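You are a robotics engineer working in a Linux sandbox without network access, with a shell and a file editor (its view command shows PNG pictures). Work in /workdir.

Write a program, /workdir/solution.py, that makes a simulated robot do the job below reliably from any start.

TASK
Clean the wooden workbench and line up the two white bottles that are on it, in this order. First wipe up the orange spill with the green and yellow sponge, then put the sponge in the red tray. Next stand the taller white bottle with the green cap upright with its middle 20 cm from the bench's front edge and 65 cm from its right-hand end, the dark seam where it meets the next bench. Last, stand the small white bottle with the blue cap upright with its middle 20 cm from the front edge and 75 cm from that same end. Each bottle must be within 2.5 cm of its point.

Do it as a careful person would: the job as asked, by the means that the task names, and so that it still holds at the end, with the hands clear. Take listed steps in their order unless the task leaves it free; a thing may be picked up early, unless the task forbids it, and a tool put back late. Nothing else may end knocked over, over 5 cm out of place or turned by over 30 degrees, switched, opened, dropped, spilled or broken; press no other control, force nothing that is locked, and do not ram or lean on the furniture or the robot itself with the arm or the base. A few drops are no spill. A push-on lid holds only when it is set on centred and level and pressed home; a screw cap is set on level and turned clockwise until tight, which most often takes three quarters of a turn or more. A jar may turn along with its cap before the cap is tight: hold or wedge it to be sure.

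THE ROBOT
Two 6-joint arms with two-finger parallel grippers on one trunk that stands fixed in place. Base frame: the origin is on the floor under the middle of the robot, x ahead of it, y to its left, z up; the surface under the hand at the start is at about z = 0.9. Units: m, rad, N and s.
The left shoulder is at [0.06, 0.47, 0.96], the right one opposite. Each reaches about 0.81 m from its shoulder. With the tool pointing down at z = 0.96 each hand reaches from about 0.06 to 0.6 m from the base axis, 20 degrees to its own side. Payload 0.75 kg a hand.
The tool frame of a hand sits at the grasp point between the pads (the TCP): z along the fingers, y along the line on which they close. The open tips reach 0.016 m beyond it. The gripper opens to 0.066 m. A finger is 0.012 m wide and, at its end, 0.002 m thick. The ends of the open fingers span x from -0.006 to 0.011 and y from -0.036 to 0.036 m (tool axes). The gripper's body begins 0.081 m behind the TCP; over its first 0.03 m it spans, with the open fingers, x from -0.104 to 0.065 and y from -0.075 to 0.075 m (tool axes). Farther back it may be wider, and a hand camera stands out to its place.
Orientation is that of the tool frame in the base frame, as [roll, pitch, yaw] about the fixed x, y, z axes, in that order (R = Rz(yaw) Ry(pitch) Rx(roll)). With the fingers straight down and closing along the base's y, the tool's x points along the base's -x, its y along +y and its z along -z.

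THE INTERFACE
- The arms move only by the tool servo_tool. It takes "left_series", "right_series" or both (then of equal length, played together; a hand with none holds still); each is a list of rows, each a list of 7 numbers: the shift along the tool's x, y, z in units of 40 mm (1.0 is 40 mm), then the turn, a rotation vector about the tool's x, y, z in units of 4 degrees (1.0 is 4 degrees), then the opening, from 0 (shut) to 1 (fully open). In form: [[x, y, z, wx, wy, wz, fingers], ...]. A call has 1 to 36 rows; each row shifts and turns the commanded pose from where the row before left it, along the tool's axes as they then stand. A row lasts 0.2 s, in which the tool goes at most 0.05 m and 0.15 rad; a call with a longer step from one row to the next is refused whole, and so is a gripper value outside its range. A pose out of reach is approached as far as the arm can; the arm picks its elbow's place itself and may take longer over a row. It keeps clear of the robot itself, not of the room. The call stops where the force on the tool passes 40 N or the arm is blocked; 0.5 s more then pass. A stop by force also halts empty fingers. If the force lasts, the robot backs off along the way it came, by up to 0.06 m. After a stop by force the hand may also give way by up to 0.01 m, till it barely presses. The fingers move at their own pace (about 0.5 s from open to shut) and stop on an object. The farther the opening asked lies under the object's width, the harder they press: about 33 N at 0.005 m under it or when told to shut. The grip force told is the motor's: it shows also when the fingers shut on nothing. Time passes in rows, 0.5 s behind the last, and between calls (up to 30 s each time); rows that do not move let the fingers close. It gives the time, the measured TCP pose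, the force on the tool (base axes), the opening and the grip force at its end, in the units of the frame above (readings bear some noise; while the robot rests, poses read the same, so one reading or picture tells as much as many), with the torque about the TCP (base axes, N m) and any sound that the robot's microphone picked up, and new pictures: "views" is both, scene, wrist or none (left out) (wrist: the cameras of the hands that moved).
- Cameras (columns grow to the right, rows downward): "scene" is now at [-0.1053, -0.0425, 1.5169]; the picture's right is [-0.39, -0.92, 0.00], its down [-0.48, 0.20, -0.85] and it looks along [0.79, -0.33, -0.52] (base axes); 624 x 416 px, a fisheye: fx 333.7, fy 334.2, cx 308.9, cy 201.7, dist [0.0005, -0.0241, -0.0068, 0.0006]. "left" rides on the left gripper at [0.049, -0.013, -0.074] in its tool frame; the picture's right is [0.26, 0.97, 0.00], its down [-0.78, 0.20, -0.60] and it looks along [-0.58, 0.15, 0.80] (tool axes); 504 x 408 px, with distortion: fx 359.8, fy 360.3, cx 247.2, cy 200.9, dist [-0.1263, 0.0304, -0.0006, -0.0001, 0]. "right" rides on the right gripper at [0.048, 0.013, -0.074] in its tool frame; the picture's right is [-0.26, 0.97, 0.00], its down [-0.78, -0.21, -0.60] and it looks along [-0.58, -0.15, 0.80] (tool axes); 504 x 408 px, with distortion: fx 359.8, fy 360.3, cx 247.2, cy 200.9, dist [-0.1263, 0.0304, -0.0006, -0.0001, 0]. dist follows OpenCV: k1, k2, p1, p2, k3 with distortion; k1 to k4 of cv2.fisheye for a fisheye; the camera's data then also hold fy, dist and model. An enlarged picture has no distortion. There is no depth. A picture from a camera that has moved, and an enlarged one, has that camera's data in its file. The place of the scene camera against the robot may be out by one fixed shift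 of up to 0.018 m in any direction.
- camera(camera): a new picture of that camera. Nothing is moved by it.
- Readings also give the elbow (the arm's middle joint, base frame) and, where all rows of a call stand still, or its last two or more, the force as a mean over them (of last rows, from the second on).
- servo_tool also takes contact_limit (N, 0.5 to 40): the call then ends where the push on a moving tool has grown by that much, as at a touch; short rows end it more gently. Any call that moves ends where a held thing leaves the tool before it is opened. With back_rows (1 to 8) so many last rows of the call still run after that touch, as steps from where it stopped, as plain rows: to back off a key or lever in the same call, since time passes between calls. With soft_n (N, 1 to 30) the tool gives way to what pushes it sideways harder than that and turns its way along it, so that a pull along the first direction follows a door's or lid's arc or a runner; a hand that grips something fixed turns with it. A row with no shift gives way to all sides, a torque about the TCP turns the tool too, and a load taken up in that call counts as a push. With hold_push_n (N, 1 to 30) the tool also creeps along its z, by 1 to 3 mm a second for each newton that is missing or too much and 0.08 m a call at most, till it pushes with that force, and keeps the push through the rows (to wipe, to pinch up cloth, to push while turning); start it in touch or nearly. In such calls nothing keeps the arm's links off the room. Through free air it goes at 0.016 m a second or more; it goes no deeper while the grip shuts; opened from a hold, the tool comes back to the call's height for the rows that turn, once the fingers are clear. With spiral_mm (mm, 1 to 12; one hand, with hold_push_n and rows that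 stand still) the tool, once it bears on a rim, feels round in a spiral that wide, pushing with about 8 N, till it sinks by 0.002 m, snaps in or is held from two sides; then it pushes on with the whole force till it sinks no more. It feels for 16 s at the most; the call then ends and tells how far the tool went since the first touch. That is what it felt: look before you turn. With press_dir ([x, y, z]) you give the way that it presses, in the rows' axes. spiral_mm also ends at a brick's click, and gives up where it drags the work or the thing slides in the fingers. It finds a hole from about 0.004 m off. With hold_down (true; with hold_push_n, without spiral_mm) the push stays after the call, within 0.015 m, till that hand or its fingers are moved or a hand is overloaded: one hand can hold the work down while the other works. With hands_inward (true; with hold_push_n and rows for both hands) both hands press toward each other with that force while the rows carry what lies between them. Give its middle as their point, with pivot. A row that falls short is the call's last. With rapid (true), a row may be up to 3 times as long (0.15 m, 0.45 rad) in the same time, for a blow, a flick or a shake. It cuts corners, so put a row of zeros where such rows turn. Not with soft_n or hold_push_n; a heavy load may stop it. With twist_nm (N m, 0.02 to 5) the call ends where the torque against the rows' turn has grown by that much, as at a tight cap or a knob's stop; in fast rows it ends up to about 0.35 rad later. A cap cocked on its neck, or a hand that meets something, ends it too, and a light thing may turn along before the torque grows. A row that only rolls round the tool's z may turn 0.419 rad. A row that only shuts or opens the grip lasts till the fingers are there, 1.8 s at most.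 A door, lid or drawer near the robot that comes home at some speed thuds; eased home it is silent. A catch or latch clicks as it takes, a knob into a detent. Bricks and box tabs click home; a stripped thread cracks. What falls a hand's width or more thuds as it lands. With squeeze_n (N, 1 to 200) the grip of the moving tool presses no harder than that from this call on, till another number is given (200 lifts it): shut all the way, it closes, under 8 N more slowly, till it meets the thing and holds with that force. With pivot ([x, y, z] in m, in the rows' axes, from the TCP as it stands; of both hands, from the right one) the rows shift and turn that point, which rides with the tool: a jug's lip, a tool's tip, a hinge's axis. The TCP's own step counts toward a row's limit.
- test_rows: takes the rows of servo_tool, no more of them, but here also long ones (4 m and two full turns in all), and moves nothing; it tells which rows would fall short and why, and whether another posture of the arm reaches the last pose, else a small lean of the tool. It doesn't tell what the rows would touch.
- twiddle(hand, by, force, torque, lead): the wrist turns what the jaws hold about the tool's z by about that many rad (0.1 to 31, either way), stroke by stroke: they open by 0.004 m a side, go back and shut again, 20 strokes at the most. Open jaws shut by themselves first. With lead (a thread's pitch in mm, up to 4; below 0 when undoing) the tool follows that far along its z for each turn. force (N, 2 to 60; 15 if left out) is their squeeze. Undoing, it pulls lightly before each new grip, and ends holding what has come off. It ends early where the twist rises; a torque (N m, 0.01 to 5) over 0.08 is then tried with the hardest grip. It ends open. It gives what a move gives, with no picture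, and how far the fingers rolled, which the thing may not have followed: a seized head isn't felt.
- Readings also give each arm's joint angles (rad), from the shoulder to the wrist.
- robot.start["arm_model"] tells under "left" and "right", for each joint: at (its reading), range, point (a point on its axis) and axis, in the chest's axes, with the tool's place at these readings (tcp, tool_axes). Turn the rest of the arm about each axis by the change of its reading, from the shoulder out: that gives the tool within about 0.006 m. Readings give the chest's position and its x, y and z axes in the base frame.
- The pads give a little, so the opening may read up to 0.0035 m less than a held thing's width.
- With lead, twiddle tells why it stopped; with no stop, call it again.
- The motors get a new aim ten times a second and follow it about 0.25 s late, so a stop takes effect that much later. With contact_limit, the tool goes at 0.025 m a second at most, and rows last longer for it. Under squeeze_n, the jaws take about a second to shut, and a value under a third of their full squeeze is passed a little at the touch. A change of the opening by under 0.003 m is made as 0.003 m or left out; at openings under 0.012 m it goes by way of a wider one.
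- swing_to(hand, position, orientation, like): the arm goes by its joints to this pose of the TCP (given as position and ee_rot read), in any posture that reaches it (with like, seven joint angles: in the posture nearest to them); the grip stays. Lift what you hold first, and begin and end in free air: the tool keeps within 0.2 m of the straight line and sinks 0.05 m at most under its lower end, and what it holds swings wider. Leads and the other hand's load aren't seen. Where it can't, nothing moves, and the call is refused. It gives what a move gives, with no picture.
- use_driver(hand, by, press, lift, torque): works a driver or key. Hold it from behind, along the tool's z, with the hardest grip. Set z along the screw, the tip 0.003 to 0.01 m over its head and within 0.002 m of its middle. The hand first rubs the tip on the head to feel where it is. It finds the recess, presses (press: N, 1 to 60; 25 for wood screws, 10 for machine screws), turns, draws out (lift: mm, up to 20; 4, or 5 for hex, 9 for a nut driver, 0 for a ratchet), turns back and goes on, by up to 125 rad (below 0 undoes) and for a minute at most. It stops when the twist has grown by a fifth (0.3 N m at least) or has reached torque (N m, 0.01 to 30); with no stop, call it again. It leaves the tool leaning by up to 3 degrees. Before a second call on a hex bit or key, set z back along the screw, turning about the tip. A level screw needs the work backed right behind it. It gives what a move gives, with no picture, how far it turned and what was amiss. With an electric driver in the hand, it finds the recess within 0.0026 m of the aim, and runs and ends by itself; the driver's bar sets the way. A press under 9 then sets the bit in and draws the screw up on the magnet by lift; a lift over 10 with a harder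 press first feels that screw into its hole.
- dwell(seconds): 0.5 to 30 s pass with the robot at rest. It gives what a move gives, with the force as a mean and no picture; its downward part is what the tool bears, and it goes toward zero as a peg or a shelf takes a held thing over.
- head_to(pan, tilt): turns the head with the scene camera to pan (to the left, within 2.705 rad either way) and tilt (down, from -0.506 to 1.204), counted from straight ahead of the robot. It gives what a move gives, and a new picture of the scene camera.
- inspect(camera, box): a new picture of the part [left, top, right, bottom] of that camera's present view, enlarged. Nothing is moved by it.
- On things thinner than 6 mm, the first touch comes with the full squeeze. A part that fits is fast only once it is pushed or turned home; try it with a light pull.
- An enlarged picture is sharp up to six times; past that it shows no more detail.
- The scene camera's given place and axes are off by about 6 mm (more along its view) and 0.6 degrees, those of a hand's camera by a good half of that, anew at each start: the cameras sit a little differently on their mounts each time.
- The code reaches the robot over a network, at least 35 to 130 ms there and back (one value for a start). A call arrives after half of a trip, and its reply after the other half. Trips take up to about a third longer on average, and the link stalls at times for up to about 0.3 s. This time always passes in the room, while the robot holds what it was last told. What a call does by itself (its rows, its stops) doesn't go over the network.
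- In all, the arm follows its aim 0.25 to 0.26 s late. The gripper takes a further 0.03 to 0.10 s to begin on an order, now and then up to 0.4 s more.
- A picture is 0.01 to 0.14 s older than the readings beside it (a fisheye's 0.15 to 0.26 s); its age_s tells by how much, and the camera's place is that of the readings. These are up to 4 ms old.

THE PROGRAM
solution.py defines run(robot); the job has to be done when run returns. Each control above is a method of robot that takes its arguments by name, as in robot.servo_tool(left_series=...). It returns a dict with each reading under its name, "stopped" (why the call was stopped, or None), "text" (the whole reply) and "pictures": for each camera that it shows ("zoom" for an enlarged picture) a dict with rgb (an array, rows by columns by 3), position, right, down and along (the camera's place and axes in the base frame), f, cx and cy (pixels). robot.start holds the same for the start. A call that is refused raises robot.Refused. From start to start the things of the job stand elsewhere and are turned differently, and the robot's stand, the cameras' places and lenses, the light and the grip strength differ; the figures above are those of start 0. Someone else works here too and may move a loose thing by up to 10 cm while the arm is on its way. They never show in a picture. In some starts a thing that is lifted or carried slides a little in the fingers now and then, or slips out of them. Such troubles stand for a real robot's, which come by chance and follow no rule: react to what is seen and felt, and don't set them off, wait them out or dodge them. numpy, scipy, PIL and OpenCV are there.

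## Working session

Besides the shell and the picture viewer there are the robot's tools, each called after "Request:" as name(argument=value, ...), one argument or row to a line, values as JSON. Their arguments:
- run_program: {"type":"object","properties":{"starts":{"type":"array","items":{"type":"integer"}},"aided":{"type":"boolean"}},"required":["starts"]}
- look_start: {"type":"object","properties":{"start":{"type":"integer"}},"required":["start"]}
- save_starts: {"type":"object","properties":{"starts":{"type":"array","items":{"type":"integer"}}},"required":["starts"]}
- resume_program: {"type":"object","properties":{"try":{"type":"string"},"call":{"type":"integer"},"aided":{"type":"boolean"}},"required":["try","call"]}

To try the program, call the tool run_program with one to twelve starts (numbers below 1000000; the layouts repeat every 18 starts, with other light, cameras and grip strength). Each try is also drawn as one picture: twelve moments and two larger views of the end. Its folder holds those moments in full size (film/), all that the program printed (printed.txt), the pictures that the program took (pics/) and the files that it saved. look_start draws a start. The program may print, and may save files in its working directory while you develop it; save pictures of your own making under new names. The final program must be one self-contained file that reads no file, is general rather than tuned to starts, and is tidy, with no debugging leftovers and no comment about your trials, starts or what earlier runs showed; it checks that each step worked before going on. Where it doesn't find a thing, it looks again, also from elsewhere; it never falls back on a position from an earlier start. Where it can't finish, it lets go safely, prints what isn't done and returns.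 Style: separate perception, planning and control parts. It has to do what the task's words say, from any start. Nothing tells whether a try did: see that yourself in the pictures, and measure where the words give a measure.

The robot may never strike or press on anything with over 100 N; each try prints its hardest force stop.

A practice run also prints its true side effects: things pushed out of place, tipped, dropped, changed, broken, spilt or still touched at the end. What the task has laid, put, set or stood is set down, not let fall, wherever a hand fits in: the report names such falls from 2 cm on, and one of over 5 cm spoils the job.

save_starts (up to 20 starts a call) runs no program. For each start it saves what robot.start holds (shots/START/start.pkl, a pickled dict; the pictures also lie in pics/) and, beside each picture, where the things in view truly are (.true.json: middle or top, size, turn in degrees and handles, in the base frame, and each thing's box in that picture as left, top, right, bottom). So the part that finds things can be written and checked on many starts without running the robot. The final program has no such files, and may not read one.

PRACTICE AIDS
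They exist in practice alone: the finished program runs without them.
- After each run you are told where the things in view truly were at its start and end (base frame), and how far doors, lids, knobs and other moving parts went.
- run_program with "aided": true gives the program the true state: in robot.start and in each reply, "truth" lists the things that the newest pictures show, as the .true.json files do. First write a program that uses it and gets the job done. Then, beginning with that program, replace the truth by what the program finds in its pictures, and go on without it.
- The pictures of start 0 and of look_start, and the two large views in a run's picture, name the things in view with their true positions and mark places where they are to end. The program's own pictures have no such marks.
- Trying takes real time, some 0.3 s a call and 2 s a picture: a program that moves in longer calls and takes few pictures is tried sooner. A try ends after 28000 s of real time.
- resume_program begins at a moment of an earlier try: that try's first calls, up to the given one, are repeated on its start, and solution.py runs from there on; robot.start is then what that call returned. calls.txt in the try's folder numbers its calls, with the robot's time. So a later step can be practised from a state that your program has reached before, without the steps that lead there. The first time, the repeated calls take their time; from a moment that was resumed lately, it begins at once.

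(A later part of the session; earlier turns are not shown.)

```bash
cd /workdir; cat src/c_planning.py
```

```text
# ======================================================================================
# Planning: what the arms reach, what they keep clear of, and which way they go
# ======================================================================================

STANDOFF, LIFT = 0.08, 0.02
SPONGE_GRIP_DEPTH, TOPPLING_PUSH = 0.006, 0.055
FREE_DEPTH = 0.38  # Machines stand on the bench beyond this distance from its front edge.
HEADINGS = np.radians(np.arange(-180, 180, 12))
# How far the leading fingertip is outside the sponge's side and under its top, and how the hand leans.
STRADDLE = ((0.015, -0.012, 0.4), (0.015, 0.008, 0.4), (0.002, 0.008, 0.4), (-0.003, 0.008, 0.32),
            (-0.006, 0.008, 0.22), (-0.009, 0.008, 0.11), (-0.012, 0.009, 0.0))
UNHOOKING = ((0.0, -0.01, 0.35), (0.0, 0.014, 0.35), (0.009, 0.014, 0.35))
WIPING_PATTERN = np.array([(-1, -1), (-1, 1), (0, 1), (0, -1), (1, -1), (1, 1),
                           (-1, 1), (-1, 0), (1, 0), (1, -1), (-1, -1), (0, 0)])


def tool_pose(position, heading, tilt):
    """A hand whose fingers point down and are then swung toward the heading by the tilt."""
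    axes = turn(heading * UP) @ turn((0, -tilt, 0)) @ np.diag([-1.0, 1.0, -1.0])
    return Pose(np.asarray(position, float), axes)


def backed(hand, distance):
    return hand.shifted(-distance * hand.axes[:, 2])


def stands(pose):
    return pose.lean < 0.5


def stacked(poses):
    return np.array([pose.position for pose in poses]), np.array([pose.axes for pose in poses])


def dot(a, b):
    return (a * b).sum(axis=-1)


@dataclass(frozen=True, eq=False)
class Scene:
    """The bench's front right corner, the poses of the job's things, and points on other things.

    The hands keep clear of the clutter; nothing is put down on the litter, which includes small flat things.
    """
    corner: Pose
    places: dict
    clutter: np.ndarray
    litter: np.ndarray

    def having(self, thing, pose):
        return replace(self, places={**self.places, thing: pose})

    def in_tray(self, points, slack=0.0):
        return (abs(self.places[TRAY].inverse().apply(points)[..., :2]) < TRAY.inside / 2 + slack).all()

    def rests_in_tray(self):
        tray = self.places[TRAY]
        headings = heading_of(tray.axes[:, 0]) + np.radians([q + a for q in range(0, 360, 90) for a in (-12, 0, 12)])
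        return [rest for x, y in ((0, 0), (0.012, 0), (-0.012, 0), (0, 0.012), (0, -0.012))
                for rest in lying_on(SPONGE, self.places[SPONGE], tray.apply((x, y, TRAY.floor)), headings)]


@dataclass(frozen=True, eq=False)
class Load:
    """A held thing with its pose in the tool frame."""
    thing: object
    hold: Pose

    def hand_at(self, pose):
        return pose @ self.hold.inverse()

    def stays_up(self, hands):
        """Whether it keeps off the bench while the hand goes through these poses."""
        lowest = [(hand @ self.hold).apply(self.thing.skin)[:, 2].min() for hand in hands]
        return min(lowest) > min(lowest[0], lowest[-1], BENCH_Z + 0.012) - 0.003


class ArmShape:
    """An arm's reach and the room that it takes."""

    def __init__(self, start, side):
        model = start["arm_model"][side]
        shoulder, elbow, wrist = (np.array(model["point"][joint]) for joint in (1, 3, 5))
        self.side = side
        self.shoulder = shoulder + start["chest position"]
        self.upper, self.fore, self.hand = np.linalg.norm([elbow - shoulder, wrist - elbow, model["tcp"] - wrist], axis=1)
        sign = 1 if side == "left" else -1
        self.park = tool_pose((0.27, sign * 0.485 - 0.035, 1.15), 0, 0)
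        self.vantages = [tool_pose((0.4, sign * y, 1.15), -sign * np.pi / 2, 0) for y in (0.4, 0.15)]
        fingers = [(0.004, s * (FULL_GAP / 2 + y), z, r) for s in (-1, 1) for y, z, r in (
            (-0.003, 0.011, 0.006), (-0.001, 0, 0.009), (0.002, -0.015, 0.012), (0.005, -0.035, 0.016),
            (0.012, -0.06, 0.02))]
        rail = [(0, y, -0.1, 0.026) for y in (-0.054, -0.018, 0.018, 0.054)]
        mounts = [(0.049, -sign * 0.013, -0.08, 0.02), (-0.045, 0, -0.1, 0.03), (-0.085, 0, -0.09, 0.032)]
        self.hand_balls = np.array(fingers + rail + mounts + [(0, 0, z, 0.04) for z in (-0.13, -0.165, -0.2)])

    def _elbows_and_wrists(self, positions, axes):
        wrists = positions - self.hand * axes[:, :, 2]
        spans = np.linalg.norm(wrists - self.shoulder, axis=1, keepdims=True)
        outward = (wrists - self.shoulder) / spans
        along = np.minimum((self.upper**2 - self.fore**2 + spans**2) / (2 * spans), self.upper)
        upward = unit(UP - outward * outward[:, 2:])
        return self.shoulder + along * outward + np.sqrt((self.upper**2 - along**2).clip(0)) * upward, wrists

    def ease(self, poses):
        """How freely the arm reaches each pose: 1 is with ease, below 0 is not at all."""
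        positions, axes = stacked(poses)
        elbows, wrists = self._elbows_and_wrists(positions, axes)
        forearm, fingers, closing = unit(wrists - elbows), axes[:, :, 2], axes[:, :, 1]
        elbow_axis, wrist_axis = unit(np.cross(UP, wrists - self.shoulder)), unit(np.cross(forearm, fingers))
        span = np.linalg.norm(wrists - self.shoulder, axis=1)
        bend, swivel, roll = (np.arccos(dot(a, b).clip(-1, 1))
                              for a, b in ((forearm, fingers), (elbow_axis, wrist_axis), (wrist_axis, closing)))
        return np.min([(self.upper + self.fore - 0.01 - span) / 0.03, (span - 0.2) / 0.05, (bend - 0.25) / 0.2,
                       (2.1 - bend) / 0.2, (1.9 - swivel) / 0.6, (2.9 - roll) / 0.3], axis=0).clip(max=1)

    def comfort(self, hand):
        """From 0 down: the further the hand is turned from facing away from the shoulder, the lower."""
        facing = heading_of(hand.axes[:, 1]) - np.pi / 2
        return -0.35 * abs(wrapped(facing - heading_of(hand.position - self.shoulder)))

    def balls(self, poses):
        """For each pose, balls (x, y, z, radius) that fill the hand and the forearm."""
        positions, axes = stacked(poses)
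        elbows, wrists = self._elbows_and_wrists(positions, axes)
        hand = positions[:, None] + self.hand_balls[:, :3] @ axes.transpose(0, 2, 1)
        forearm = wrists[:, None] + np.linspace(0.15, 1, 6)[:, None] * (elbows - wrists)[:, None]
        radii = np.tile(np.append(self.hand_balls[:, 3], [0.035] * 6), (len(poses), 1))
        return np.dstack([np.hstack([hand, forearm]), radii])


def grasps(thing, pose):
    """Hand poses that take the thing as it stands or lies, each with how much it is liked."""
    if thing is SPONGE:
        point = pose.position + (SPONGE.extent(pose)[2] / 2 - SPONGE_GRIP_DEPTH) * UP
        headings = heading_of(pose.axes[:, 0]) + np.array([0, np.pi])
        tilts, liked = (-20, 0, 12, 20, 25, 30, 38), 25
    elif stands(pose):
        point, headings, tilts, liked = pose.apply(thing.grip_height * UP), HEADINGS, (15, 25, 35, 45, 52, 58), 45
    else:
        point = pose.apply(thing.grip_height * UP) + 0.003 * UP
        headings = heading_of(pose.axes[:, 2]) + np.array([0, np.pi])
        tilts, liked = (-45, -35, 0, 20, 35, 45), 35
    return [(tool_pose(point, heading, np.radians(tilt)), -abs(tilt - liked) / 60)
            for heading in headings for tilt in tilts]


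def leaning_poses(hand, side, edge, table):
    """Hand poses that put the fingertip of one side by a point of the sponge's top edge, as the table says."""
    across, poses = side * unit(hand.axes[:, 1] * (1, 1, 0)), []
    for outside, depth, lean in table:
        axes = turn(lean * np.cross(UP, across)) @ hand.axes
        tip = min((axes @ (x, side * FULL_GAP / 2, 0.016) for x in (-0.002, 0.011)), key=lambda v: v[2])
        poses.append(Pose(edge + outside * across - depth * UP - tip, axes))
    return poses


def unhooking(hand, lying, hanging):
    """Hand poses that lay back the sponge that hangs on a fingertip, and draw that finger off it sideways."""
    slope = hanging.axes[:, 1] * hanging.axes[2, 1]
    side = 1 if slope @ hand.axes[:, 1] > 0 else -1
    edge = hand.apply((0.004, side * FULL_GAP / 2, 0.016))
    edge[2] = lying.position[2] + SPONGE.size[2] / 2
    return leaning_poses(hand, side, edge, UNHOOKING)


def standing_on(point):
    return [Pose.level(point, heading) for heading in HEADINGS]


def lying_on(thing, pose, point, headings=HEADINGS):
    """Poses of a thing that lies on a point, turned to each heading, with the same side down as now."""
    if thing is SPONGE:
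        return [SPONGE.laid(pose, point, heading) for heading in headings]
    return [Pose(point + thing.radius * UP - thing.height / 2 * direction, axes_along(direction))
            for direction in map(level_direction, headings)]


@dataclass(frozen=True, eq=False)
class Pick:
    shape: ArmShape
    hand: Pose
    load: Load
    score: float

    def is_like(self, other):
        return self.shape is other.shape and self.hand.is_near(other.hand, 0.02, 0.3)


class Planner:
    """Plans how to handle one thing among all the others. Picks that have failed are tried last."""

    def __init__(self, scene, shapes, thing=None, failed=()):
        self.scene, self.shapes, self.thing, self.failed = scene, shapes, thing, failed
        self.pose = scene.places.get(thing)
        skins = [pose.apply(other.skin) for other, pose in scene.places.items() if other is not thing]
        self.obstacles = cKDTree(np.vstack(skins + [scene.clutter]))

    def clearance(self, points):
        return self.obstacles.query(points, distance_upper_bound=0.12)[0]

    def merit(self, shape, poses, load=None, ample=0.022):
        """For each hand pose the lesser of its ease and its clearance: 1 is ample, below 0 is impossible."""
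        merit = shape.ease(poses)
        reached = np.flatnonzero(merit > -0.5)
        if len(reached):
            poses = [poses[i] for i in reached]
            balls = shape.balls(poses)
            clearance = (self.clearance(balls[..., :3]) - balls[..., 3]).min(axis=1)
            if load:
                skin = load.hold.apply(load.thing.skin[::3])
                carried = self.clearance(np.array([pose.apply(skin) for pose in poses]))
                clearance = np.minimum(clearance, carried.min(axis=1))
            x, _, z, radius = balls[:, balls[0, :, 3] > 0.015].T
            within = np.minimum(z - BENCH_Z, self.scene.corner.position[0] + FREE_DEPTH - x) - radius
            merit[reached] = np.min([merit[reached], (clearance - 0.005) / ample, within.min(axis=0) / 0.015], axis=0)
        return merit

    def stop_merit(self, shape, hands, load=None):
        """How well the hand can stand at each pose, come and go along its fingers, and lift its load."""
        merit = self.merit(shape, hands, load)
        for index in np.flatnonzero(merit > 0):
            hand = hands[index]
            passing = [backed(hand, STANDOFF * share) for share in (0.33, 0.67, 1)] + [hand.shifted(LIFT * UP)]
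            merit[index] = min(merit[index], self.merit(shape, passing).min())
        return merit

    def route(self, shape, start, end, load=None):
        """Waypoints that lead safely from start to end, low down with a load; or None."""
        rotation = start.rotation_to(end)
        rotations = [rotation] + [rotation - 2 * np.pi * unit(rotation)] * int(np.linalg.norm(rotation) > 2)
        sideways = unit(np.cross(UP, end.position - start.position))
        detours = sorted(((6 + 2 * steep if load else 0.5) * rise + 2 * abs(sidestep), rise, steep, sidestep)
                         for rise, steep in [(0, False), *product((0.025, 0.05, 0.09, 0.14), (False, True))]
                         for sidestep in (0, 0.05, -0.05, 0.1, -0.1, 0.16, -0.16))
        least_cost, best = np.inf, None
        for (cost, rise, steep, sidestep), rotation in product(detours, rotations):
            if cost > least_cost:
                break
            top = min(start.position[2], end.position[2]) + rise
            first, last = (pose.shifted(max(top - pose.position[2], 0) * UP) for pose in (start, end))
            middle = Pose((first.position + last.position) / 2 + sidestep * sideways, turn(rotation / 2) @ start.axes)
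            waypoints = [first] * steep + [middle, last, end]
            poses = [start] + start.steps_through(waypoints, 0.015, 0.15)
            merit = self.merit(shape, poses, load, ample=0.04)
            cost += 0.5 * ((1 - merit) ** 3).sum()
            if cost < least_cost and merit.min() > min(merit[0], 0) - 0.05 and (not load or load.stays_up(poses)):
                least_cost, best = cost, waypoints
        return best

    @cached_property
    def picks(self):
        """The possible ways to take the thing, best first."""
        hands, likings = zip(*grasps(self.thing, self.pose))
        picks = [Pick(shape, hand, Load(self.thing, hand.inverse() @ self.pose), merit + liking + shape.comfort(hand))
                 for shape in self.shapes
                 for merit, liking, hand in zip(self.stop_merit(shape, hands), likings, hands) if merit > 0]
        picks = [replace(pick, score=pick.score - 0.5 * sum(map(pick.is_like, self.failed))) for pick in picks]
        return sorted(picks, key=lambda pick: -pick.score)

    def set_downs(self, shape, load, rests):
        """The hand poses that leave the load in one of the rests, with their scores, best first."""
        hands = [load.hand_at(rest) for rest in rests]
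        scored = [(merit + shape.comfort(hand), hand)
                  for merit, hand in zip(self.stop_merit(shape, hands, load), hands) if merit > 0]
        return sorted(scored, key=lambda entry: -entry[0])

    def carry(self, shape, start, load, rests):
        """The hand pose that leaves the load in a rest, and the way to just above it; or None."""
        for _, hand in self.set_downs(shape, load, rests)[:4]:
            height = TRAY.height + 0.015 if self.scene.in_tray(hand.apply(load.hold.position)) else LIFT
            way = self.route(shape, start, hand.shifted(height * UP), load)
            if way:
                return hand, way
        return None

    def transfer(self, rests):
        """The best pick from which one arm can bring the thing to one of the rests, or None."""
        options = []
        for pick in self.picks:
            if options and pick.score + 1 < max(score for score, _ in options):
                break
            set_downs = self.set_downs(pick.shape, pick.load, rests)
            if set_downs:
                options.append((pick.score + set_downs[0][0], pick))
        for _, pick in sorted(options, key=lambda option: -option[0])[:5]:
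            if self.carry(pick.shape, pick.hand.shifted(LIFT * UP), pick.load, rests):
                return pick
        return None

    def free_spots(self, shunned):
        """Open places on the bench, away from the shunned points, nearest to the thing first."""
        front = self.scene.corner.position[0]
        spots = bench_grid((front + 0.075, -0.35), (front + 0.26, 0.36), 0.035).reshape(-1, 3)
        taken = cKDTree(np.vstack([shunned, self.scene.litter]))
        room = np.minimum(self.clearance(spots + 0.03 * UP), taken.query(spots)[0])
        cost = np.linalg.norm(spots - self.pose.position, axis=1) + 0.5 * abs(spots[:, 1]) - 4 * room.clip(max=0.12)
        return [spots[i] for i in np.argsort(cost) if room[i] > 0.075]

    def ways_to_rest(self, shunned):
        """Lists of poses in which the thing can rest on the free spots; the poses of a list are alike."""
        spots = self.free_spots(shunned)[:24:2]
        lying = [[rest] for spot in spots for rest in lying_on(self.thing, self.pose, spot, HEADINGS[::3])]
        if self.thing is SPONGE:
            return lying
        return [standing_on(spot) for spot in spots] + ([] if stands(self.pose) else lying)

    def put_aside(self, shunned, helps):
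        """A pick and the rests that bring the thing to a free spot, where it helps the scene; or None."""
        for rests in self.ways_to_rest(shunned) if self.picks else ():
            pick = self.transfer(rests)
            if pick and helps(self.scene.having(self.thing, rests[0])):
                return pick, rests
        return None

    def straddle(self, pick):
        """Hand poses that bring the fingers down round the sponge, which is nearly as broad as they open.

        The hand leans so that one fingertip goes down first, well outside the sponge. That finger keeps
        nudging the sponge while the hand rights itself, which leaves all the spare room to the other one.
        """
        _, breadth, height = SPONGE.extent(self.pose)

        def led_by(side):
            across = side * pick.hand.axes[:, 1]
            edge = self.pose.position + breadth / 2 * across + height / 2 * UP
            return leaning_poses(pick.hand, side, edge, STRADDLE)

        return max(led_by(1), led_by(-1), key=lambda poses: self.merit(pick.shape, poses, pick.load).sum())

    def toppling(self):
        """A pick of the sponge on its edge whose open hand can push it over, green face up if possible; or None."""
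        for side, pick in product((-1, 1), self.picks):
            push = side * TOPPLING_PUSH * self.pose.axes[:, 2]
            landing = np.vstack([self.pose.apply(SPONGE.skin) + share * push for share in (0.6, 1.2)])
            hands = [pick.hand.shifted(share * push) for share in (0.5, 1)]
            on_bench = landing[:, 0].min() > self.scene.corner.position[0] + 0.01
            if on_bench and self.clearance(landing).min() > 0.01 and self.stop_merit(pick.shape, hands).min() > 0:
                return pick, push
        return None

    def strokes(self, shape, load, spill):
        """A score and the hand poses that rub the sponge to and fro over the spill's points; or None."""
        middle, size = (spill.min(axis=0) + spill.max(axis=0)) / 2, SPONGE.extent(self.pose)[:2]
        shares, best = np.linspace(1, 0, 6), None
        for rest in lying_on(SPONGE, self.pose, middle):
            centre, level = load.hand_at(rest), turn(heading_of(rest.axes[:, 0]) * UP)[:, :2]
            if shape.ease([centre])[0] < -0.5:
                continue
            spots = (spill - middle) @ level
            sweep = np.maximum(abs(spots).max(axis=0) + 0.025 - size / 2, 0.022)
            offsets, merits = [], []
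            for corner in WIPING_PATTERN * sweep:
                merit = self.merit(shape, [centre.shifted(level @ corner * share) for share in shares], load)
                if merit.max() > 0.2:
                    offsets.append(corner * shares[np.argmax(merit > 0.2)])
                    merits.append(merit[np.argmax(merit > 0.2)])
            if len(offsets) < 4:
                continue
            overhang = (size / 2 - abs(spots[:, None] - np.array(offsets))).min(axis=2).max(axis=1)
            score = 4 * np.mean((overhang / 0.015).clip(0, 1)) - 4 + np.mean(merits) + shape.comfort(centre)
            if (overhang > 0).mean() > 0.7 and (best is None or score > best[0]):
                best = (score, [centre.shifted(level @ offset) for offset in offsets])
        return best

    def wiping_pick(self, spill):
        """The best pick of the sponge for wiping, if possible one that also takes it to the tray; or None."""
        options, rests = [], self.scene.rests_in_tray()
        for pick in self.picks[:12]:
            strokes = self.strokes(pick.shape, pick.load, spill)
            if strokes:
                onward = [1.5 + score for score, _ in self.set_downs(pick.shape, pick.load, rests)]
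                options.append((pick.score + strokes[0] + max(onward, default=0), pick))
        return max(options, key=lambda option: option[0])[1] if options else None
```

```bash
cd /workdir; cat src/d_control.py
```

```text
# ======================================================================================
# Control: the head and the arms
# ======================================================================================

SHIFT_UNIT, TURN_UNIT = 0.04, np.radians(4)
MOST_ROWS, ROWS_PER_LEG = 36, 4


def turn_per_row(step):
    return min(4 * step + 0.02, 0.14)


class Head:
    """Takes pictures with the scene camera, whose pose is calibrated on the robot's deck."""

    def __init__(self, robot):
        self.robot = robot
        self.wide = None
        self.mount = IDENTITY

    def aim(self, pan, tilt):
        """Turns the head; returns whether the camera could be calibrated there."""
        self.wide = View(self.robot.head_to(pan=pan, tilt=tilt)["pictures"]["scene"])
        given = self.wide.camera
        true = calibrate_on_deck(self.wide)
        if true:
            self.mount = given.inverse() @ true
        self.wide.camera = given @ self.mount
        return true is not None

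    def zoom(self, points):
        """An enlarged view that takes in the points."""
        pixels = self.wide.project(points)
        low = np.clip(pixels.min(axis=0), 0, self.wide.size - 61)
        high = np.clip(pixels.max(axis=0), low + 60, self.wide.size - 1)
        reply = self.robot.inspect(camera="scene", box=[int(value) for value in (*low, *high)])
        return View(reply["pictures"]["zoom"], self.wide.camera)


class Arm:
    """Moves one hand. Its poses are the motors' readings, corrected by what its camera has seen."""

    def __init__(self, robot, side):
        self.robot, self.side = robot, side
        self.shape = ArmShape(robot.start, side)
        self.reading = robot.start
        self.opening = 1.0
        self.correction = IDENTITY
        self.camera_mount = None
        self.load = None
        self.astride = None  # The pose of the sponge while it lies between the open fingers.

    def _read(self, name):
        return self.reading[f"{self.side}_{name}"]

    @property
    def motor_pose(self):
        return Pose(np.array(self._read("position"), float),
                    Rotation.from_euler("xyz", self._read("ee_rot")).as_matrix())

    @property
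    def pose(self):
        return self.motor_pose @ self.correction

    @property
    def gap(self):
        return self._read("finger_gap")

    @property
    def is_gripping(self):
        return self.gap > 0.012 and self._read("grip_force") > 2

    def _servo(self, rows, **options):
        """Plays rows; returns why they were stopped, or None."""
        series = [[float(value) for value in row] for row in rows]
        self.reading = self.robot.servo_tool(**{f"{self.side}_series": series}, **options)
        return self.reading["stopped"]

    def _rows(self, poses):
        changes = [before.inverse() @ after for before, after in zip([self.motor_pose] + poses, poses)]
        return [[*change.position / SHIFT_UNIT, *IDENTITY.rotation_to(change) / TURN_UNIT, self.opening]
                for change in changes]

    def _check_load(self):
        """Tightens the grip and makes sure that the load is still in it."""
        if self.load:
            self.set_fingers(self.opening * FULL_GAP)
            if not self.is_gripping:
                name, self.load = self.load.thing.name, None
                raise Setback(f"the {name} slipped out of the hand")

    def follow(self, waypoints, step=0.03, **options):
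        """Goes through the waypoints once."""
        ahead = [waypoint @ self.correction.inverse() for waypoint in waypoints]
        for _ in range(5):
            poses = self.motor_pose.steps_through(ahead, step, turn_per_row(step))
            rows = self._rows(poses)
            for first in range(0, len(rows), MOST_ROWS):
                stopped = self._servo(rows[first:first + MOST_ROWS], **options)
                if stopped or not self.is_gripping:
                    self._check_load()
                if stopped:
                    break
            else:
                return
            # A soft load that gives in the grip also stops the call, although it is still held.
            if "held thing" not in stopped:
                break
            distances = [self.motor_pose.distance_to(pose) for pose in poses[first:first + MOST_ROWS]]
            ahead = poses[first + np.argmin(distances):]
        raise Setback(f"the {self.side} hand was {stopped}")

    def move(self, waypoints, step=0.03, tolerance=0.008):
        """Goes through the waypoints in short legs, each of which makes up for what the soft joints fell short."""
        poses, end = self.pose.steps_through(waypoints, step, turn_per_row(step)), waypoints[-1]
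        for first in range(0, len(poses), ROWS_PER_LEG):
            self.follow(poses[first:first + ROWS_PER_LEG], step)
        for _ in range(3):
            if not self.pose.is_near(end, tolerance, 0.05):
                self.follow([end], step)
        if self.pose.distance_to(end) > 0.02:
            raise Setback(f"the {self.side} hand did not get where it should")

    def rise(self, height):
        """Goes straight up. A hand that has been pressing down first has to take its push back."""
        top = self.pose.position[2] + height
        for _ in range(6):
            missing = top - self.pose.position[2]
            if missing < 0.006:
                return
            self.follow([self.pose.shifted(missing * UP)], 0.01)

    def lower(self, end, overrun):
        """Goes down a little at a time till the load's support holds the hand up, or by the overrun past the end.

        The joints are soft, so the hand's staying behind its orders shows a touch better than its force does.
        """
        self.follow([end.shifted(0.008 * UP)], 0.008)
        stalls = 0
        for _ in range(10):
            before = self.pose.position[2] - end.position[2]
            self.follow([end.shifted((before - 0.006) * UP)], 0.003)
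            height = self.pose.position[2] - end.position[2]
            stalls = stalls + 1 if before - height < 0.0025 else 0
            if height < -overrun or stalls >= (1 if height < 0.003 else 3):
                return

    def rub(self, strokes, force):
        self.follow(strokes, 0.015, hold_push_n=force, press_dir=list(-UP @ self.motor_pose.axes))

    def set_fingers(self, gap):
        self.opening = gap / FULL_GAP
        for _ in range(4):
            if not self._servo([[0] * 6 + [self.opening]] * 2):
                return

    def centred(self, pose):
        """The pose of a thing after the fingers have pushed it to midway between them."""
        return pose.shifted(-self.pose.inverse().apply(pose.position)[1] * self.pose.axes[:, 1])

    def grip(self, thing, pose, gap):
        self.set_fingers(gap)
        if not self.is_gripping:
            raise Setback(f"the fingers missed the {thing.name}")
        self.load, self.astride = Load(thing, self.pose.inverse() @ self.centred(pose)), None

    def let_go(self):
        self.load = None
        if self.opening < 1:
            self.set_fingers(FULL_GAP)

    def view(self):
        """A picture from the hand's camera, placed by its calibrated mount."""
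        view = View(self.robot.camera(camera=self.side)["pictures"][self.side])
        view.camera = self.motor_pose.inverse() @ view.camera
        if self.camera_mount is None and self.gap > FULL_GAP - 0.002:
            self.camera_mount = calibrate_on_fingers(view, self.gap)
        view.camera = self.pose @ (self.camera_mount or view.camera)
        return view

    def sight(self, thing, expected, search=True):
        return sight_from_hand(self.view(), thing, expected, self.pose, self.gap, search)

    def align_with(self, thing, pose, most_shift):
        """Corrects the hand's pose by where its camera sees a thing whose pose is known."""
        seen = self.sight(thing, pose)
        hand = seen and pose @ seen.inverse() @ self.pose
        if not hand or not hand.is_near(self.pose, most_shift, 0.25):
            raise Setback(f"the hand's camera does not see the {thing.name} where it was")
        self.correction = self.motor_pose.inverse() @ hand
```

```bash
cd /workdir; cat src/e_job.py
```

```text
# ======================================================================================
# The job: keeping track of the things, handling them, and the steps in their order
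# ======================================================================================

FROM_FRONT = 0.20
FROM_SEAM = {TALL_BOTTLE: 0.65, SMALL_BOTTLE: 0.75}
NEAR_ENOUGH = 0.013
SPONGE_SQUEEZE, WIPING_FORCE = 0.43, 3
MOST_ROUNDS = 24

HEAD_AIMS = ((-0.1, 1.14), (-0.25, 1.2), (0.05, 1.2), (-0.1, 1.0))
WORK_AREA = [(0.2, 0, BENCH_Z), (0.66, 0, BENCH_Z), (0.4, -0.46, BENCH_Z), (0.4, 0.4, BENCH_Z)]
SEAM_AREA = list(product((0.2, 0.55), (-0.9, -0.55), (BENCH_Z,)))
THINGS = (SMALL_BOTTLE, TALL_BOTTLE, TRAY, SPONGE)
NO_POINTS = np.zeros((0, 3))


def surroundings(point, reach=0.12):
    return point * (1, 1, 0) + list(product((-reach, reach), (-reach, reach), (BENCH_Z, BENCH_Z + 0.1)))


class Lookout:
    """Keeps track of where everything is."""

    def __init__(self, head, arms):
        self.head, self.arms = head, arms
        self.scene = None
        self.seen_by_head = ()

    def _find_bench(self):
        for pan, tilt in HEAD_AIMS:
            if self.head.aim(pan, tilt):
                front = find_bench_front(self.head.wide)
                corner = front and find_bench_corner(self.head.zoom(SEAM_AREA), front)
                if corner:
                    return corner
        raise Setback("the bench's front edge and seam were not found")

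    def _hidden(self, view, thing, places):
        """Where the arms or other things may cover a thing."""
        balls = np.vstack([arm.shape.balls([arm.pose])[0] for arm in self.arms])
        return arm_mask(view, balls) | cover_of(view, thing, places)

    def _locate(self, view, places):
        """Adds the missing things that the head's view shows, each measured in a close look."""
        for thing in THINGS * 2:
            pose = None if thing in places else find_thing(view, thing, self._hidden(view, thing, places))
            if pose:
                close = self.head.zoom(surroundings(pose.position))
                places[thing] = refit(close, thing, pose, self._hidden(close, thing, places))[0]

    def _close_views(self):
        for y in (0, 0.33, -0.33):
            yield self.head.zoom(surroundings(np.array([0.42, y, BENCH_Z]), 0.21))

    def _hand_views(self):
        """Views from the sides, each with the mask of the fingers in it. The hands must be parked."""
        for arm in self.arms:
            for vantage in arm.shape.vantages:
                arm.follow([vantage])
                view = arm.view()
                fingers = finger_mask(view, arm.pose, arm.gap)
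                arm.follow([arm.shape.park])
                yield view, fingers

    def survey(self):
        """Finds everything anew, with the hands parked."""
        corner = self.scene.corner if self.scene else self._find_bench()
        overview, places = self.head.zoom(WORK_AREA), {}
        for view in chain([overview], self._close_views()):
            self._locate(view, places)
            if len(places) == len(THINGS):
                break
        self.seen_by_head = tuple(places)
        for view, fingers in self._hand_views() if len(places) < len(THINGS) else ():
            found = {thing: find_thing(view, thing, fingers) for thing in THINGS if thing not in places}
            places.update({thing: pose for thing, pose in found.items() if pose})
            if len(places) == len(THINGS):
                break
        else:
            missing = [thing.name for thing in THINGS if thing not in places]
            if missing:
                raise Setback("not found: " + ", ".join(missing))
        self.scene = Scene(corner, places, *find_clutter(overview, corner, places))

    def notice_moves(self):
        """Follows up the things that have been moved since they were last seen; returns whether there are any."""
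        view, before = self.head.zoom(WORK_AREA), self.scene.places
        held = {arm.load.thing: arm.pose @ arm.load.hold for arm in self.arms if arm.load}
        watched = [thing for thing in self.seen_by_head
                   if thing not in held and (thing is TRAY or not self.scene.in_tray(before[thing].position))]
        bare = {thing: bare_share(view, thing, before[thing]) for thing in watched}
        places = {thing: pose for thing, pose in {**before, **held}.items() if bare.get(thing, 0) < 0.08}
        self._locate(view, places)
        moved = {}
        for thing in watched:
            if thing not in places and bare[thing] > 0.3:
                raise Setback(f"the {thing.name} is no longer where it was")
            if thing in places and displacement(thing, before[thing], places[thing]) > 0.012:
                moved[thing] = places[thing]
        self.scene = replace(self.scene, places={**before, **moved})
        return bool(moved)

    def find_spill(self):
        """Points all over the spill, with the hands parked."""
        overview = self.head.zoom(WORK_AREA)
        for view in chain([overview], self._close_views(), (view for view, _ in self._hand_views())):
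            patches = find_orange(view, self.scene.corner, 5e-4)
            if patches:
                return patches[0]
        raise Setback("the spill was not found")

    def find_residue(self, spill):
        """The points of the bench, on and round the spill, that are orange now."""
        patches = find_orange(self.head.zoom(surroundings(spill.mean(axis=0))), self.scene.corner, 2e-5)
        near = cKDTree(spill)
        return np.vstack([NO_POINTS] + [patch for patch in patches if near.query(patch)[0].min() < 0.015])


class Handler:
    """Takes, carries and sets down things."""

    def __init__(self, robot):
        self.arms = {side: Arm(robot, side) for side in ("left", "right")}
        self.lookout = Lookout(Head(robot), list(self.arms.values()))
        self.failed_picks = []

    def planner(self, thing=None, scene=None):
        shapes = [arm.shape for arm in self.arms.values()]
        return Planner(scene or self.lookout.scene, shapes, thing, self.failed_picks)

    def park(self, arm):
        """Draws the empty hand back and up, and takes it out of the head's view of the bench."""
        if arm.pose.position[2] < BENCH_Z + 0.17:
            arm.follow([backed(arm.pose, STANDOFF)], 0.015)
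            arm.follow([arm.pose.shifted((BENCH_Z + 0.22 - arm.pose.position[2]) * UP)])
        arm.correction = IDENTITY
        if arm.pose.distance_to(arm.shape.park) > 0.03:
            way = self.lookout.scene and self.planner().route(arm.shape, arm.pose, arm.shape.park)
            arm.follow(way or [arm.shape.park])

    def clear_hands(self, shunned):
        """Sets down what is still held, away from the shunned points, and parks the hands."""
        for arm in self.arms.values():
            if arm.load:
                self.get_rid_of_load(arm, shunned)
            if arm.astride:
                self.leave_sponge(arm)
            arm.let_go()
            self.park(arm)

    def get_rid_of_load(self, arm, shunned):
        load = arm.load
        planner = self.planner(load.thing)
        plans = (planner.carry(arm.shape, arm.pose, load, rests) for rests in planner.ways_to_rest(shunned))
        try:
            hand, way = next(filter(None, plans))
            arm.move(way, 0.02)
        except (StopIteration, Setback):
            lowest = (arm.pose @ load.hold).apply(load.thing.skin)[:, 2].min()
            hand = arm.pose.shifted((BENCH_Z - lowest) * UP)
        if arm.load:
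            self.set_down(arm, hand)

    def reach_for(self, pick):
        """Brings the open fingers round a thing; returns the arm that does it."""
        arm, thing = self.arms[pick.shape.side], pick.load.thing
        pose = self.lookout.scene.places[thing]
        self.failed_picks.append(pick)
        way = self.planner().route(pick.shape, arm.pose, backed(pick.hand, STANDOFF))
        if way is None:
            raise Setback(f"there is no free way to the {thing.name}")
        arm.move(way)
        if self.lookout.notice_moves():
            raise Setback("something has been moved")
        arm.align_with(thing, pose, most_shift=0.035)
        arm.move([backed(pick.hand, 0.05)], 0.015, tolerance=0.004)
        arm.align_with(thing, pose, most_shift=0.012)
        if thing is SPONGE and not SPONGE.is_on_edge(pose):
            self.straddle(arm, pick)
        else:
            arm.follow([pick.hand], 0.01)
        return arm

    def straddle(self, arm, pick):
        above, beside, *nudges = self.planner(SPONGE).straddle(pick)
        arm.move([above], 0.01, tolerance=0.003)
        arm.move([beside], 0.005, tolerance=0.003)
        for nudge in nudges:
            arm.follow([nudge], 0.004)
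        seen = arm.sight(SPONGE, arm.centred(self.lookout.scene.places[SPONGE]), search=False)
        if seen and seen.distance_to(arm.centred(seen)) > 0.005:
            arm.rise(LIFT)
            raise Setback("the sponge is not between the fingers")
        arm.astride = arm.centred(self.lookout.scene.places[SPONGE])
        arm.move([arm.pose.shifted((pick.hand.position[2] - arm.pose.position[2]) * UP)], 0.005, tolerance=0.005)

    def take(self, pick):
        """Grips and lifts a thing; returns the arm that holds it."""
        arm, thing = self.reach_for(pick), pick.load.thing
        pose = self.lookout.scene.places[thing]
        arm.grip(thing, pose, SPONGE_SQUEEZE * SPONGE.extent(pose)[1] if thing is SPONGE else 0)
        arm.rise(LIFT)
        self.failed_picks.remove(pick)
        return arm

    def bring(self, arm, rests):
        """Carries the load to above one of the rests that the scene offers; returns the hand's pose to set it down."""
        for _ in range(3):
            plan = self.planner(arm.load.thing).carry(arm.shape, arm.pose, arm.load, rests(self.lookout.scene))
            if plan is None:
                break
            hand, way = plan
            arm.move(way, 0.02)
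            if not self.lookout.notice_moves():
                return hand
        raise Setback(f"there is no free way for the {arm.load.thing.name}")

    def set_down(self, arm, hand):
        if arm.load.thing is SPONGE:
            # The fingertips reach nearly as low as the sponge, so they are kept off the support.
            arm.astride = hand @ arm.load.hold
            arm.lower(hand.shifted(0.005 * UP), overrun=0)
            self.leave_sponge(arm)
        else:
            arm.lower(hand, overrun=0.012)
            arm.let_go()

    def leave_sponge(self, arm):
        """Opens and raises the hand. The sponge is so broad that it may hang on at a fingertip."""
        arm.let_go()
        hand, lying = arm.pose, arm.astride
        seen = arm.sight(SPONGE, lying)
        if seen and abs(seen.position[2] - lying.position[2]) < 0.012:
            lying = seen
        for _ in range(5):
            arm.follow([arm.pose.shifted(0.06 * UP)], 0.04)
            seen = arm.sight(SPONGE, lying)
            if seen is None or seen.apply(SPONGE.skin)[:, 2].max() < lying.apply(SPONGE.skin)[:, 2].max() + 0.013:
                arm.astride = None
                return
            for pose in unhooking(hand, lying, seen):
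                arm.move([pose], 0.008, tolerance=0.003)
        raise Setback("the sponge hangs on at the fingers")

    def plan(self, thing, choose, shunned):
        """What choose(planner) finds; if it finds nothing, the thing or a bottle is first put elsewhere."""
        choice = choose(self.planner(thing))
        for mover in () if choice else dict.fromkeys((thing, SMALL_BOTTLE, TALL_BOTTLE)):
            aside = self.planner(mover).put_aside(shunned, lambda scene: choose(self.planner(thing, scene)))
            if aside:
                pick, rests = aside
                arm = self.take(pick)
                self.set_down(arm, self.bring(arm, lambda scene: rests))
                self.park(arm)
                self.lookout.survey()
                choice = choose(self.planner(thing))
                break
        if choice is None:
            raise Setback(f"no hand can bring the {thing.name} to its place")
        return choice

    def relocate(self, thing, rests, shunned):
        arm = self.take(self.plan(thing, lambda planner: planner.transfer(rests(planner.scene)), shunned))
        self.set_down(arm, self.bring(arm, rests))

    def lay_sponge_flat(self, shunned):
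        pick, push = self.plan(SPONGE, Planner.toppling, shunned)
        self.reach_for(pick).move([pick.hand.shifted(push)], 0.008)

    def rub_over(self, arm, points):
        planner = self.planner(SPONGE)
        plan = planner.strokes(arm.shape, arm.load, points)
        way = plan and planner.route(arm.shape, arm.pose, plan[1][0].shifted(LIFT * UP), arm.load)
        if not way:
            raise Setback("there is no free way to the spill")
        strokes = plan[1]
        arm.move(way, 0.02)
        if self.lookout.notice_moves():
            raise Setback("something has been moved")
        arm.follow(strokes[:1], 0.008)
        arm.rub(strokes[1:], WIPING_FORCE)
        arm.rise(LIFT)


class Job:
    """Looks, does the first step that is not done, and looks again, till all are done."""

    def __init__(self, robot):
        self.setbacks = (Setback, robot.Refused)
        self.handler = Handler(robot)
        self.lookout = self.handler.lookout
        self.spill = self.residue = None
        self.has_rubbed = False
        self.stood = ()

    def goal_of(self, bottle):
        return self.lookout.scene.corner.apply((FROM_FRONT, FROM_SEAM[bottle], 0))

    @property
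    def kept_free(self):
        """The points where nothing is to be put aside."""
        if self.spill is None:
            return NO_POINTS
        return np.vstack([self.spill] + [self.goal_of(bottle) for bottle in BOTTLES])

    def look(self):
        self.handler.clear_hands(self.kept_free)
        self.lookout.survey()
        if self.spill is None:
            self.spill = self.residue = self.lookout.find_spill()
        elif self.has_rubbed and not self.stood:
            self.residue = self.lookout.find_residue(self.spill)

    def wipe(self):
        """Wipes till no orange is left, looking each time with the sponge over the tray, and leaves it there."""
        handler = self.handler
        pick = handler.plan(SPONGE, lambda planner: planner.wiping_pick(self.residue), self.kept_free)
        arm = handler.take(pick)
        for _ in range(3):
            handler.rub_over(arm, self.residue)
            self.has_rubbed = True
            hand = handler.bring(arm, Scene.rests_in_tray)
            self.residue = self.lookout.find_residue(self.spill)
            if not len(self.residue):
                handler.set_down(arm, hand)
                return
        raise Setback("some of the spill is left")

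    def stow_sponge(self):
        self.handler.relocate(SPONGE, Scene.rests_in_tray, self.kept_free)

    def stand(self, bottle):
        self.stood = BOTTLES[:BOTTLES.index(bottle) + 1]
        self.handler.relocate(bottle, lambda scene: standing_on(self.goal_of(bottle)), self.kept_free)

    def is_wiped(self):
        return self.has_rubbed and not len(self.residue)

    def is_stowed(self):
        scene = self.lookout.scene
        pose = scene.places[SPONGE]
        return self.has_rubbed and not SPONGE.is_on_edge(pose) and scene.in_tray(pose.apply(SPONGE.skin), slack=0.01)

    def is_stood(self, bottle):
        """Whether the bottle has been stood in its turn and is on its point."""
        if bottle not in self.stood:
            return False
        pose = self.lookout.scene.places[bottle]
        return stands(pose) and np.linalg.norm(pose.position - self.goal_of(bottle)) < NEAR_ENOUGH

    def open_steps(self):
        """The steps that are not done, in their order, as (words, action)."""
        steps = [("wiping up the spill", self.wipe, self.is_wiped()),
                 ("putting the sponge in the red tray", self.stow_sponge, self.is_stowed())]
        steps += [(f"standing the {bottle.name} on its point", partial(self.stand, bottle), self.is_stood(bottle))
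                  for bottle in BOTTLES]
        return [(words, action) for words, action, done in steps if not done]

    def do(self):
        for rounds_left in reversed(range(MOST_ROUNDS)):
            try:
                self.look()
                steps = self.open_steps()
                if not steps:
                    print("The job is done.")
                    return
                # The last rounds only clear the hands and look.
                if rounds_left < 2:
                    continue
                if SPONGE.is_on_edge(self.lookout.scene.places[SPONGE]):
                    self.handler.lay_sponge_flat(self.kept_free)
                else:
                    _, action = steps[0]
                    action()
            except self.setbacks as setback:
                print(f"Setback: {setback}.")
        print("Not done: " + "; ".join(words for words, _ in self.open_steps()) + ".")


def run(robot):
    Job(robot).do()
```

```bash
cd /workdir; cat dev/exp8.py; ls runs | tail -20; cat dev/tr.py
```

```text
def run(robot):
    """Release statistics."""
    px=_Proxy(robot); _proxy.append(px)
    job=Job(px); h=job.handler; lk=h.lookout; rng=np.random.default_rng(int(robot.start['left_position'][1]*1e5)%1000+SEED)
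    out=open('trials.txt','w'); G=dict(base=0.9,seen=None,kind='A',tips=[],pre='')
    lk.notice_moves=lambda: False
    def tr():
        t=px.truth['sponge']; return np.array(t['centre']), t['top_z']
    def st():
        c,top=tr(); return round((c[2]-G['base']-0.016)*1000),round((top-c[2]-0.016)*1000)
    def state(): return '%d/%d'%st()
    def free(): a,b=st(); return a<3 or (abs(a-16.5)<1.1 and abs(b-16.5)<1.1)
    sv=Arm._servo
    def servo(self,rows,**o):
        r=sv(self,rows,**o); G['tips'].append(st()[1]); return r
    Arm._servo=servo
    sd=Handler.straddle
    def straddle(self,arm,pick):
        G['tips']=[]
        try: sd(self,arm,pick)
        finally: G['pre']=f"tip{max(G['tips'][:-2],default=0)},{G['tips'][-1]}"
        s=arm.sight(SPONGE,arm.astride,search=False)
        G['pre']+=' r'+(str(round(np.degrees(np.arcsin(s.axes[2,1])))) if s else 'N')
    Handler.straddle=straddle
    def leave(self,arm):
        n=px.n; arm.let_go(); kind=G['kind']; ev=[state()]; c0=tr()[0]; hand=arm.pose; lying=arm.astride
        tip=hand.apply((0.004,0,0.016)); depth=lying.position[2]+0.016-tip[2]
        if kind=='A': arm.follow([hand.shifted(0.06*UP)],0.04)
        if kind=='B': arm._servo(arm._rows([arm.motor_pose.shifted(0.075*UP)]),rapid=True)
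        if kind in 'CD':
            fw=unit(np.cross(hand.axes[:,1],UP)); fw*=np.sign(fw@hand.axes[:,2]+1e-6*0) if abs(fw@hand.axes[:,2])>0.05 else 1
            s=(lying.position-tip)@fw+0.0475+0.018
            end=hand.shifted(s*fw+(depth-0.021)*UP)
            if kind=='C': arm.follow([end.shifted(0.005*fw)],0.035)
            else: arm.move([end],0.006,0.005)
            d=arm.pose.position-hand.position
            ev.append(f"go{round(d@fw*1000)} dr{round(d@hand.axes[:,1]*1000)} drag{round((tr()[0]-c0)@fw*1000)} {state()}")
            arm.follow([arm.pose.shifted(0.06*UP)],0.04)
        ev.append(f'up{round((arm.pose.position[2]-hand.position[2])*1000)} ={state()}')
        G['seen']=arm.sight(SPONGE,replace(lying,position=np.array([*tr()[0][:2],lying.position[2]])))
        if not free():
            ev.append('CAUGHT')
            for k in range(8):
                p=arm.pose.position.copy(); p[2]=hand.position[2]+depth+(0.014 if k<4 else -0.004)
                arm.move([Pose(p,turn((0.3 if k%2 else -0.3)*unit(np.cross(hand.axes[:,1],UP)))@hand.axes)],0.012,0.005)
                ev.append(state())
                if free():
                    arm.move([Pose(p+0.02*UP,hand.axes)],0.012); ev.append('^'+state())
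                    if free(): break
            G['seen']=arm.sight(SPONGE,replace(lying,position=np.array([*tr()[0][:2],lying.position[2]])))
        arm.astride=None
        print(n,arm.side[0],G['pre'],kind,f'd{round(depth*1000)}',*ev,'mv',round(np.linalg.norm((tr()[0]-c0)[:2])*1000),file=out); out.flush(); G['pre']='-'
    Handler.leave_sponge=leave
    need=True; home=None; bad=0
    for i in range(CYCLES):
        try:
            if px.n>CALLS or bad>3: break
            if need: job.look(); need=False
            pl=h.planner(SPONGE); sc=lk.scene; pose=sc.places[SPONGE]
            if SPONGE.is_on_edge(pose):
                need=True; print('toppling'); h.lay_sponge_flat(job.kept_free); continue
            if not pl.picks: _print('no picks'); break
            pick=pl.picks[0]
            for a in h.arms.values():
                if a.shape is not pick.shape: h.park(a)
            arm=h.reach_for(pick); arm.grip(SPONGE,pose,SPONGE_SQUEEZE*0.065); f0=arm._read('grip_force'); arm.rise(LIFT); h.failed_picks.clear()
            G['pre']+=f" f{f0:.0f}>{arm._read('grip_force'):.0f} {state()}"
            if home is None: home=np.array([sc.corner.position[0]+0.13,sc.corner.position[1]+0.6,BENCH_Z])
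            rests=lying_on(SPONGE,pose,home+rng.normal(0,0.008,3)*(1,1,0),HEADINGS+rng.random()*0.2)
            plan=h.planner(SPONGE).carry(arm.shape,arm.pose,arm.load,rests)
            if plan is None: plan=(arm.pose.shifted(-0.018*UP),[arm.pose])
            arm.move(plan[1],0.02); G['kind']=KINDS[i%len(KINDS)]
            h.set_down(arm,plan[0]); s2=G['seen']; bad=0
            c=tr()[0]
            if s2 is None or c[2]-G['base']>0.019: need=True; continue
            lk.scene=lk.scene.having(SPONGE,SPONGE.laid(s2,np.array([c[0],c[1],G['base']]),heading_of(s2.axes[:,0])))
            arm.correction=IDENTITY
        except (Setback,StopIteration) as e:
            print('Setback',i,str(e)[:50]); need=True; bad+=1
            if 'not found' in str(e): break
    _log.close(); _pickle.dump(_sights, open('sights.pkl', 'wb'))
SEED,CYCLES,CALLS=0,60,800
KINDS='BCBDA'
024_start1
024_start10
024_start15
024_start17
025_start1
025_start10
025_start15
025_start17
026_start1
026_start10
026_start15
026_start17
026_start4
026_start7
027_start1
027_start10
027_start15
027_start19
027_start28
027_start4
import sys,glob,re,collections,numpy as np
S=collections.defaultdict(lambda:[0,0]); tips=[]; drags=collections.defaultdict(list)
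for f in sorted(glob.glob(f'/workdir/runs/{sys.argv[1]}*/trials.txt')):
    for l in open(f):
        k=re.search(r' ([A-Z]) d',l).group(1); S[k][0]+=1; S[k][1]+='CAUGHT' in l
        m=re.search(r'tip(\d+),(\d+)',l); t=m and max(map(int,m.groups())); tips.append(t)
        m=re.search(r'drag(-?\d+)',l)
        if m: drags[k].append(int(m.group(1)))
        if 'CAUGHT' in l or (t or 0)>8: print(f.split('/')[-2][9:],l.strip())
print(dict(S)); print('tips',collections.Counter(tips)); print({k:sorted(v) for k,v in drags.items()})
```

```bash
cd /workdir; sed -n 100,150p runs/027_start1/log.txt | cut -c1-230
```

```text
89 ser servo<move r5 t100 p[0.335, -0.026, 0.954] F[10.3, 18.3, -1.1] g0.029/9.7 | spong [0.337, -0.04, 0.936] 0.955
90 ser servo<lower r2 t101 p[0.334, -0.026, 0.955] F[5.5, 7.8, 2.1] g0.029/9.7 | spong [0.337, -0.039, 0.936] 0.955
91 ser servo<lower r3 t102 p[0.335, -0.026, 0.955] F[3.7, 4.3, 3.9] g0.029/10.4 | spong [0.337, -0.04, 0.936] 0.955
92 ser servo<lower r3 t104 p[0.334, -0.027, 0.949] F[-5.4, -10.4, 0.1] g0.029/10.3 | spong [0.336, -0.041, 0.93] 0.949
93 ser servo<lower r3 t105 p[0.335, -0.025, 0.944] F[-1.6, -1.1, 5.4] g0.029/9.8 | spong [0.338, -0.039, 0.926] 0.945
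94 ser servo<lower r3 t106 p[0.336, -0.026, 0.94] F[1.7, 3.4, 6.0] g0.029/10.6 | spong [0.339, -0.041, 0.921] 0.94
95 ser servo<lower r3 t107 p[0.335, -0.025, 0.935] F[3.0, 6.1, 8.0] g0.029/10.5 | spong [0.339, -0.04, 0.918] 0.936
96 ser servo<set_fingers r2 t108 p[0.335, -0.025, 0.934] F[0.2, 0.6, 5.3] g0.066/0.4 | spong [0.338, -0.039, 0.916] 0.932
97 ser servo<leave r2 t110 p[0.384, 0.007, 0.925] F[-11.3, -17.5, -2.7] g0.066/0.1 | spong [0.351, -0.03, 0.916] 0.932
98 ser servo<leave r2 t110 p[0.387, 0.007, 0.961] F[-1.3, -1.3, -8.7] g0.066/0.1
99 cam view<sight
    sight sponge tool-axes shift [-4.3, -4.0, 2.2] turn [3.3, 0.9, 0.2] in-tool [59.2, -1.4, 20.6] corr [1.8, -13.7, 3.3] [1.6, 4.5, 5.5]
100 ser servo<move r4 t112 p[0.341, -0.034, 1.002] F[11.2, 19.1, 3.9] g0.066/0.1
101 ser servo<move r2 t113 p[0.321, -0.046, 1.0] F[11.2, 18.1, 2.1] g0.066/0.1
102 cam view<sight
    sight sponge tool-axes shift [-10.8, 10.4, 1.3] turn [0.2, -3.7, -6.2] in-tool [-5.1, 7.7, 91.6] corr [0.0, 0.0, 0.0] [0.0, 0.0, 0.0]
103 ser servo<move r3 t115 p[0.332, -0.031, 0.991] F[2.1, 3.7, 6.2] g0.066/0.0
104 ser servo<move r2 t116 p[0.331, -0.03, 0.97] F[-2.6, -6.8, 0.4] g0.066/0.1
105 cam view<sight
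    sight sponge tool-axes shift [-0.3, 1.5, -1.1] turn [-0.1, 0.1, -0.6] in-tool [2.5, 2.6, 56.4] corr [5.8, -10.4, -1.4] [-0.2, 3.7, 6.2]
106 ser servo<move r4 t118 p[0.334, -0.012, 0.967] F[-5.6, -20.1, -4.1] g0.066/0.1
107 ser servo<move r3 t119 p[0.338, 0.006, 0.971] F[-6.3, -22.9, -3.8] g0.066/0.2
108 ser servo<move r4 t120 p[0.339, 0.008, 0.957] F[2.2, 5.1, 6.9] g0.066/0.0
109 ser servo<move r2 t121 p[0.339, 0.006, 0.951] F[2.9, 4.6, 5.4] g0.066/0.1
110 ser servo<straddle r4 t123 p[0.342, -0.004, 0.936] F[6.5, 22.2, 0.9] g0.066/0.8 | spong [0.352, -0.032, 0.918] 0.938
111 ser servo<straddle r5 t124 p[0.35, -0.013, 0.946] F[8.1, 22.6, 0.6] g0.066/0.1 | spong [0.355, -0.038, 0.923] 0.945
112 ser servo<straddle r4 t126 p[0.353, -0.017, 0.95] F[8.2, 21.2, -0.3] g0.066/0.0 | spong [0.357, -0.039, 0.925] 0.95
113 ser servo<straddle r4 t127 p[0.354, -0.021, 0.948] F[9.6, 19.9, 0.6] g0.066/0.1 | spong [0.358, -0.041, 0.926] 0.952
114 ser servo<straddle r4 t128 p[0.358, -0.027, 0.945] F[9.4, 18.4, 1.2] g0.066/0.5 | spong [0.362, -0.046, 0.93] 0.962
115 cam view<sight | spong [0.362, -0.047, 0.93] 0.962
    sight sponge NONE
116 ser servo<move r4 t130 p[0.358, -0.027, 0.939] F[4.6, 9.3, 3.9] g0.066/0.0 | spong [0.367, -0.057, 0.933] 0.965
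117 ser servo<move r3 t131 p[0.359, -0.027, 0.936] F[1.5, 2.0, 5.0] g0.066/0.1
118 ser servo<move r2 t132 p[0.357, -0.028, 0.926] F[-6.0, -11.5, 0.0] g0.066/0.0
119 cam view<sight
    sight sponge NONE
120 ser servo<set_fingers r2 t134 p[0.358, -0.028, 0.926] F[-5.6, -12.5, 0.1] g0.028/1.8 | spong [0.361, -0.043, 0.933] 0.965
## Setback 2 the fingers missed the sponge
121 ser servo<set_fingers r2 t135 p[0.358, -0.028, 0.926] F[-1.9, -2.9, 3.2] g0.066/0.3 | spong [0.361, -0.044, 0.933] 0.965
122 ser servo<leave r2 t136 p[0.412, 0.004, 0.927] F[-12.6, -17.9, -2.9] g0.066/0.1 | spong [0.364, -0.043, 0.932] 0.965
123 ser servo<leave r2 t137 p[0.413, 0.006, 0.964] F[-2.8, -3.7, -8.5] g0.066/0.0 | spong [0.364, -0.043, 0.933] 0.965
124 cam view<sight
    sight sponge NONE
125 ser servo<park r6 t139 p[0.386, -0.011, 1.036] F[-1.0, -2.0, -8.8] g0.066/0.1
126 ser servo<park r3 t140 p[0.383, -0.016, 1.146] F[-13.8, -23.9, -16.8] g0.066/0.1
127 ser servo<park r19 t144 p[0.27, -0.52, 1.144] F[-5.6, 3.6, -9.3] g0.066/0.1
128 ins zoom<survey
129 ins zoom<survey
130 ins zoom<survey
131 ins zoom<survey
132 ins zoom<survey
```

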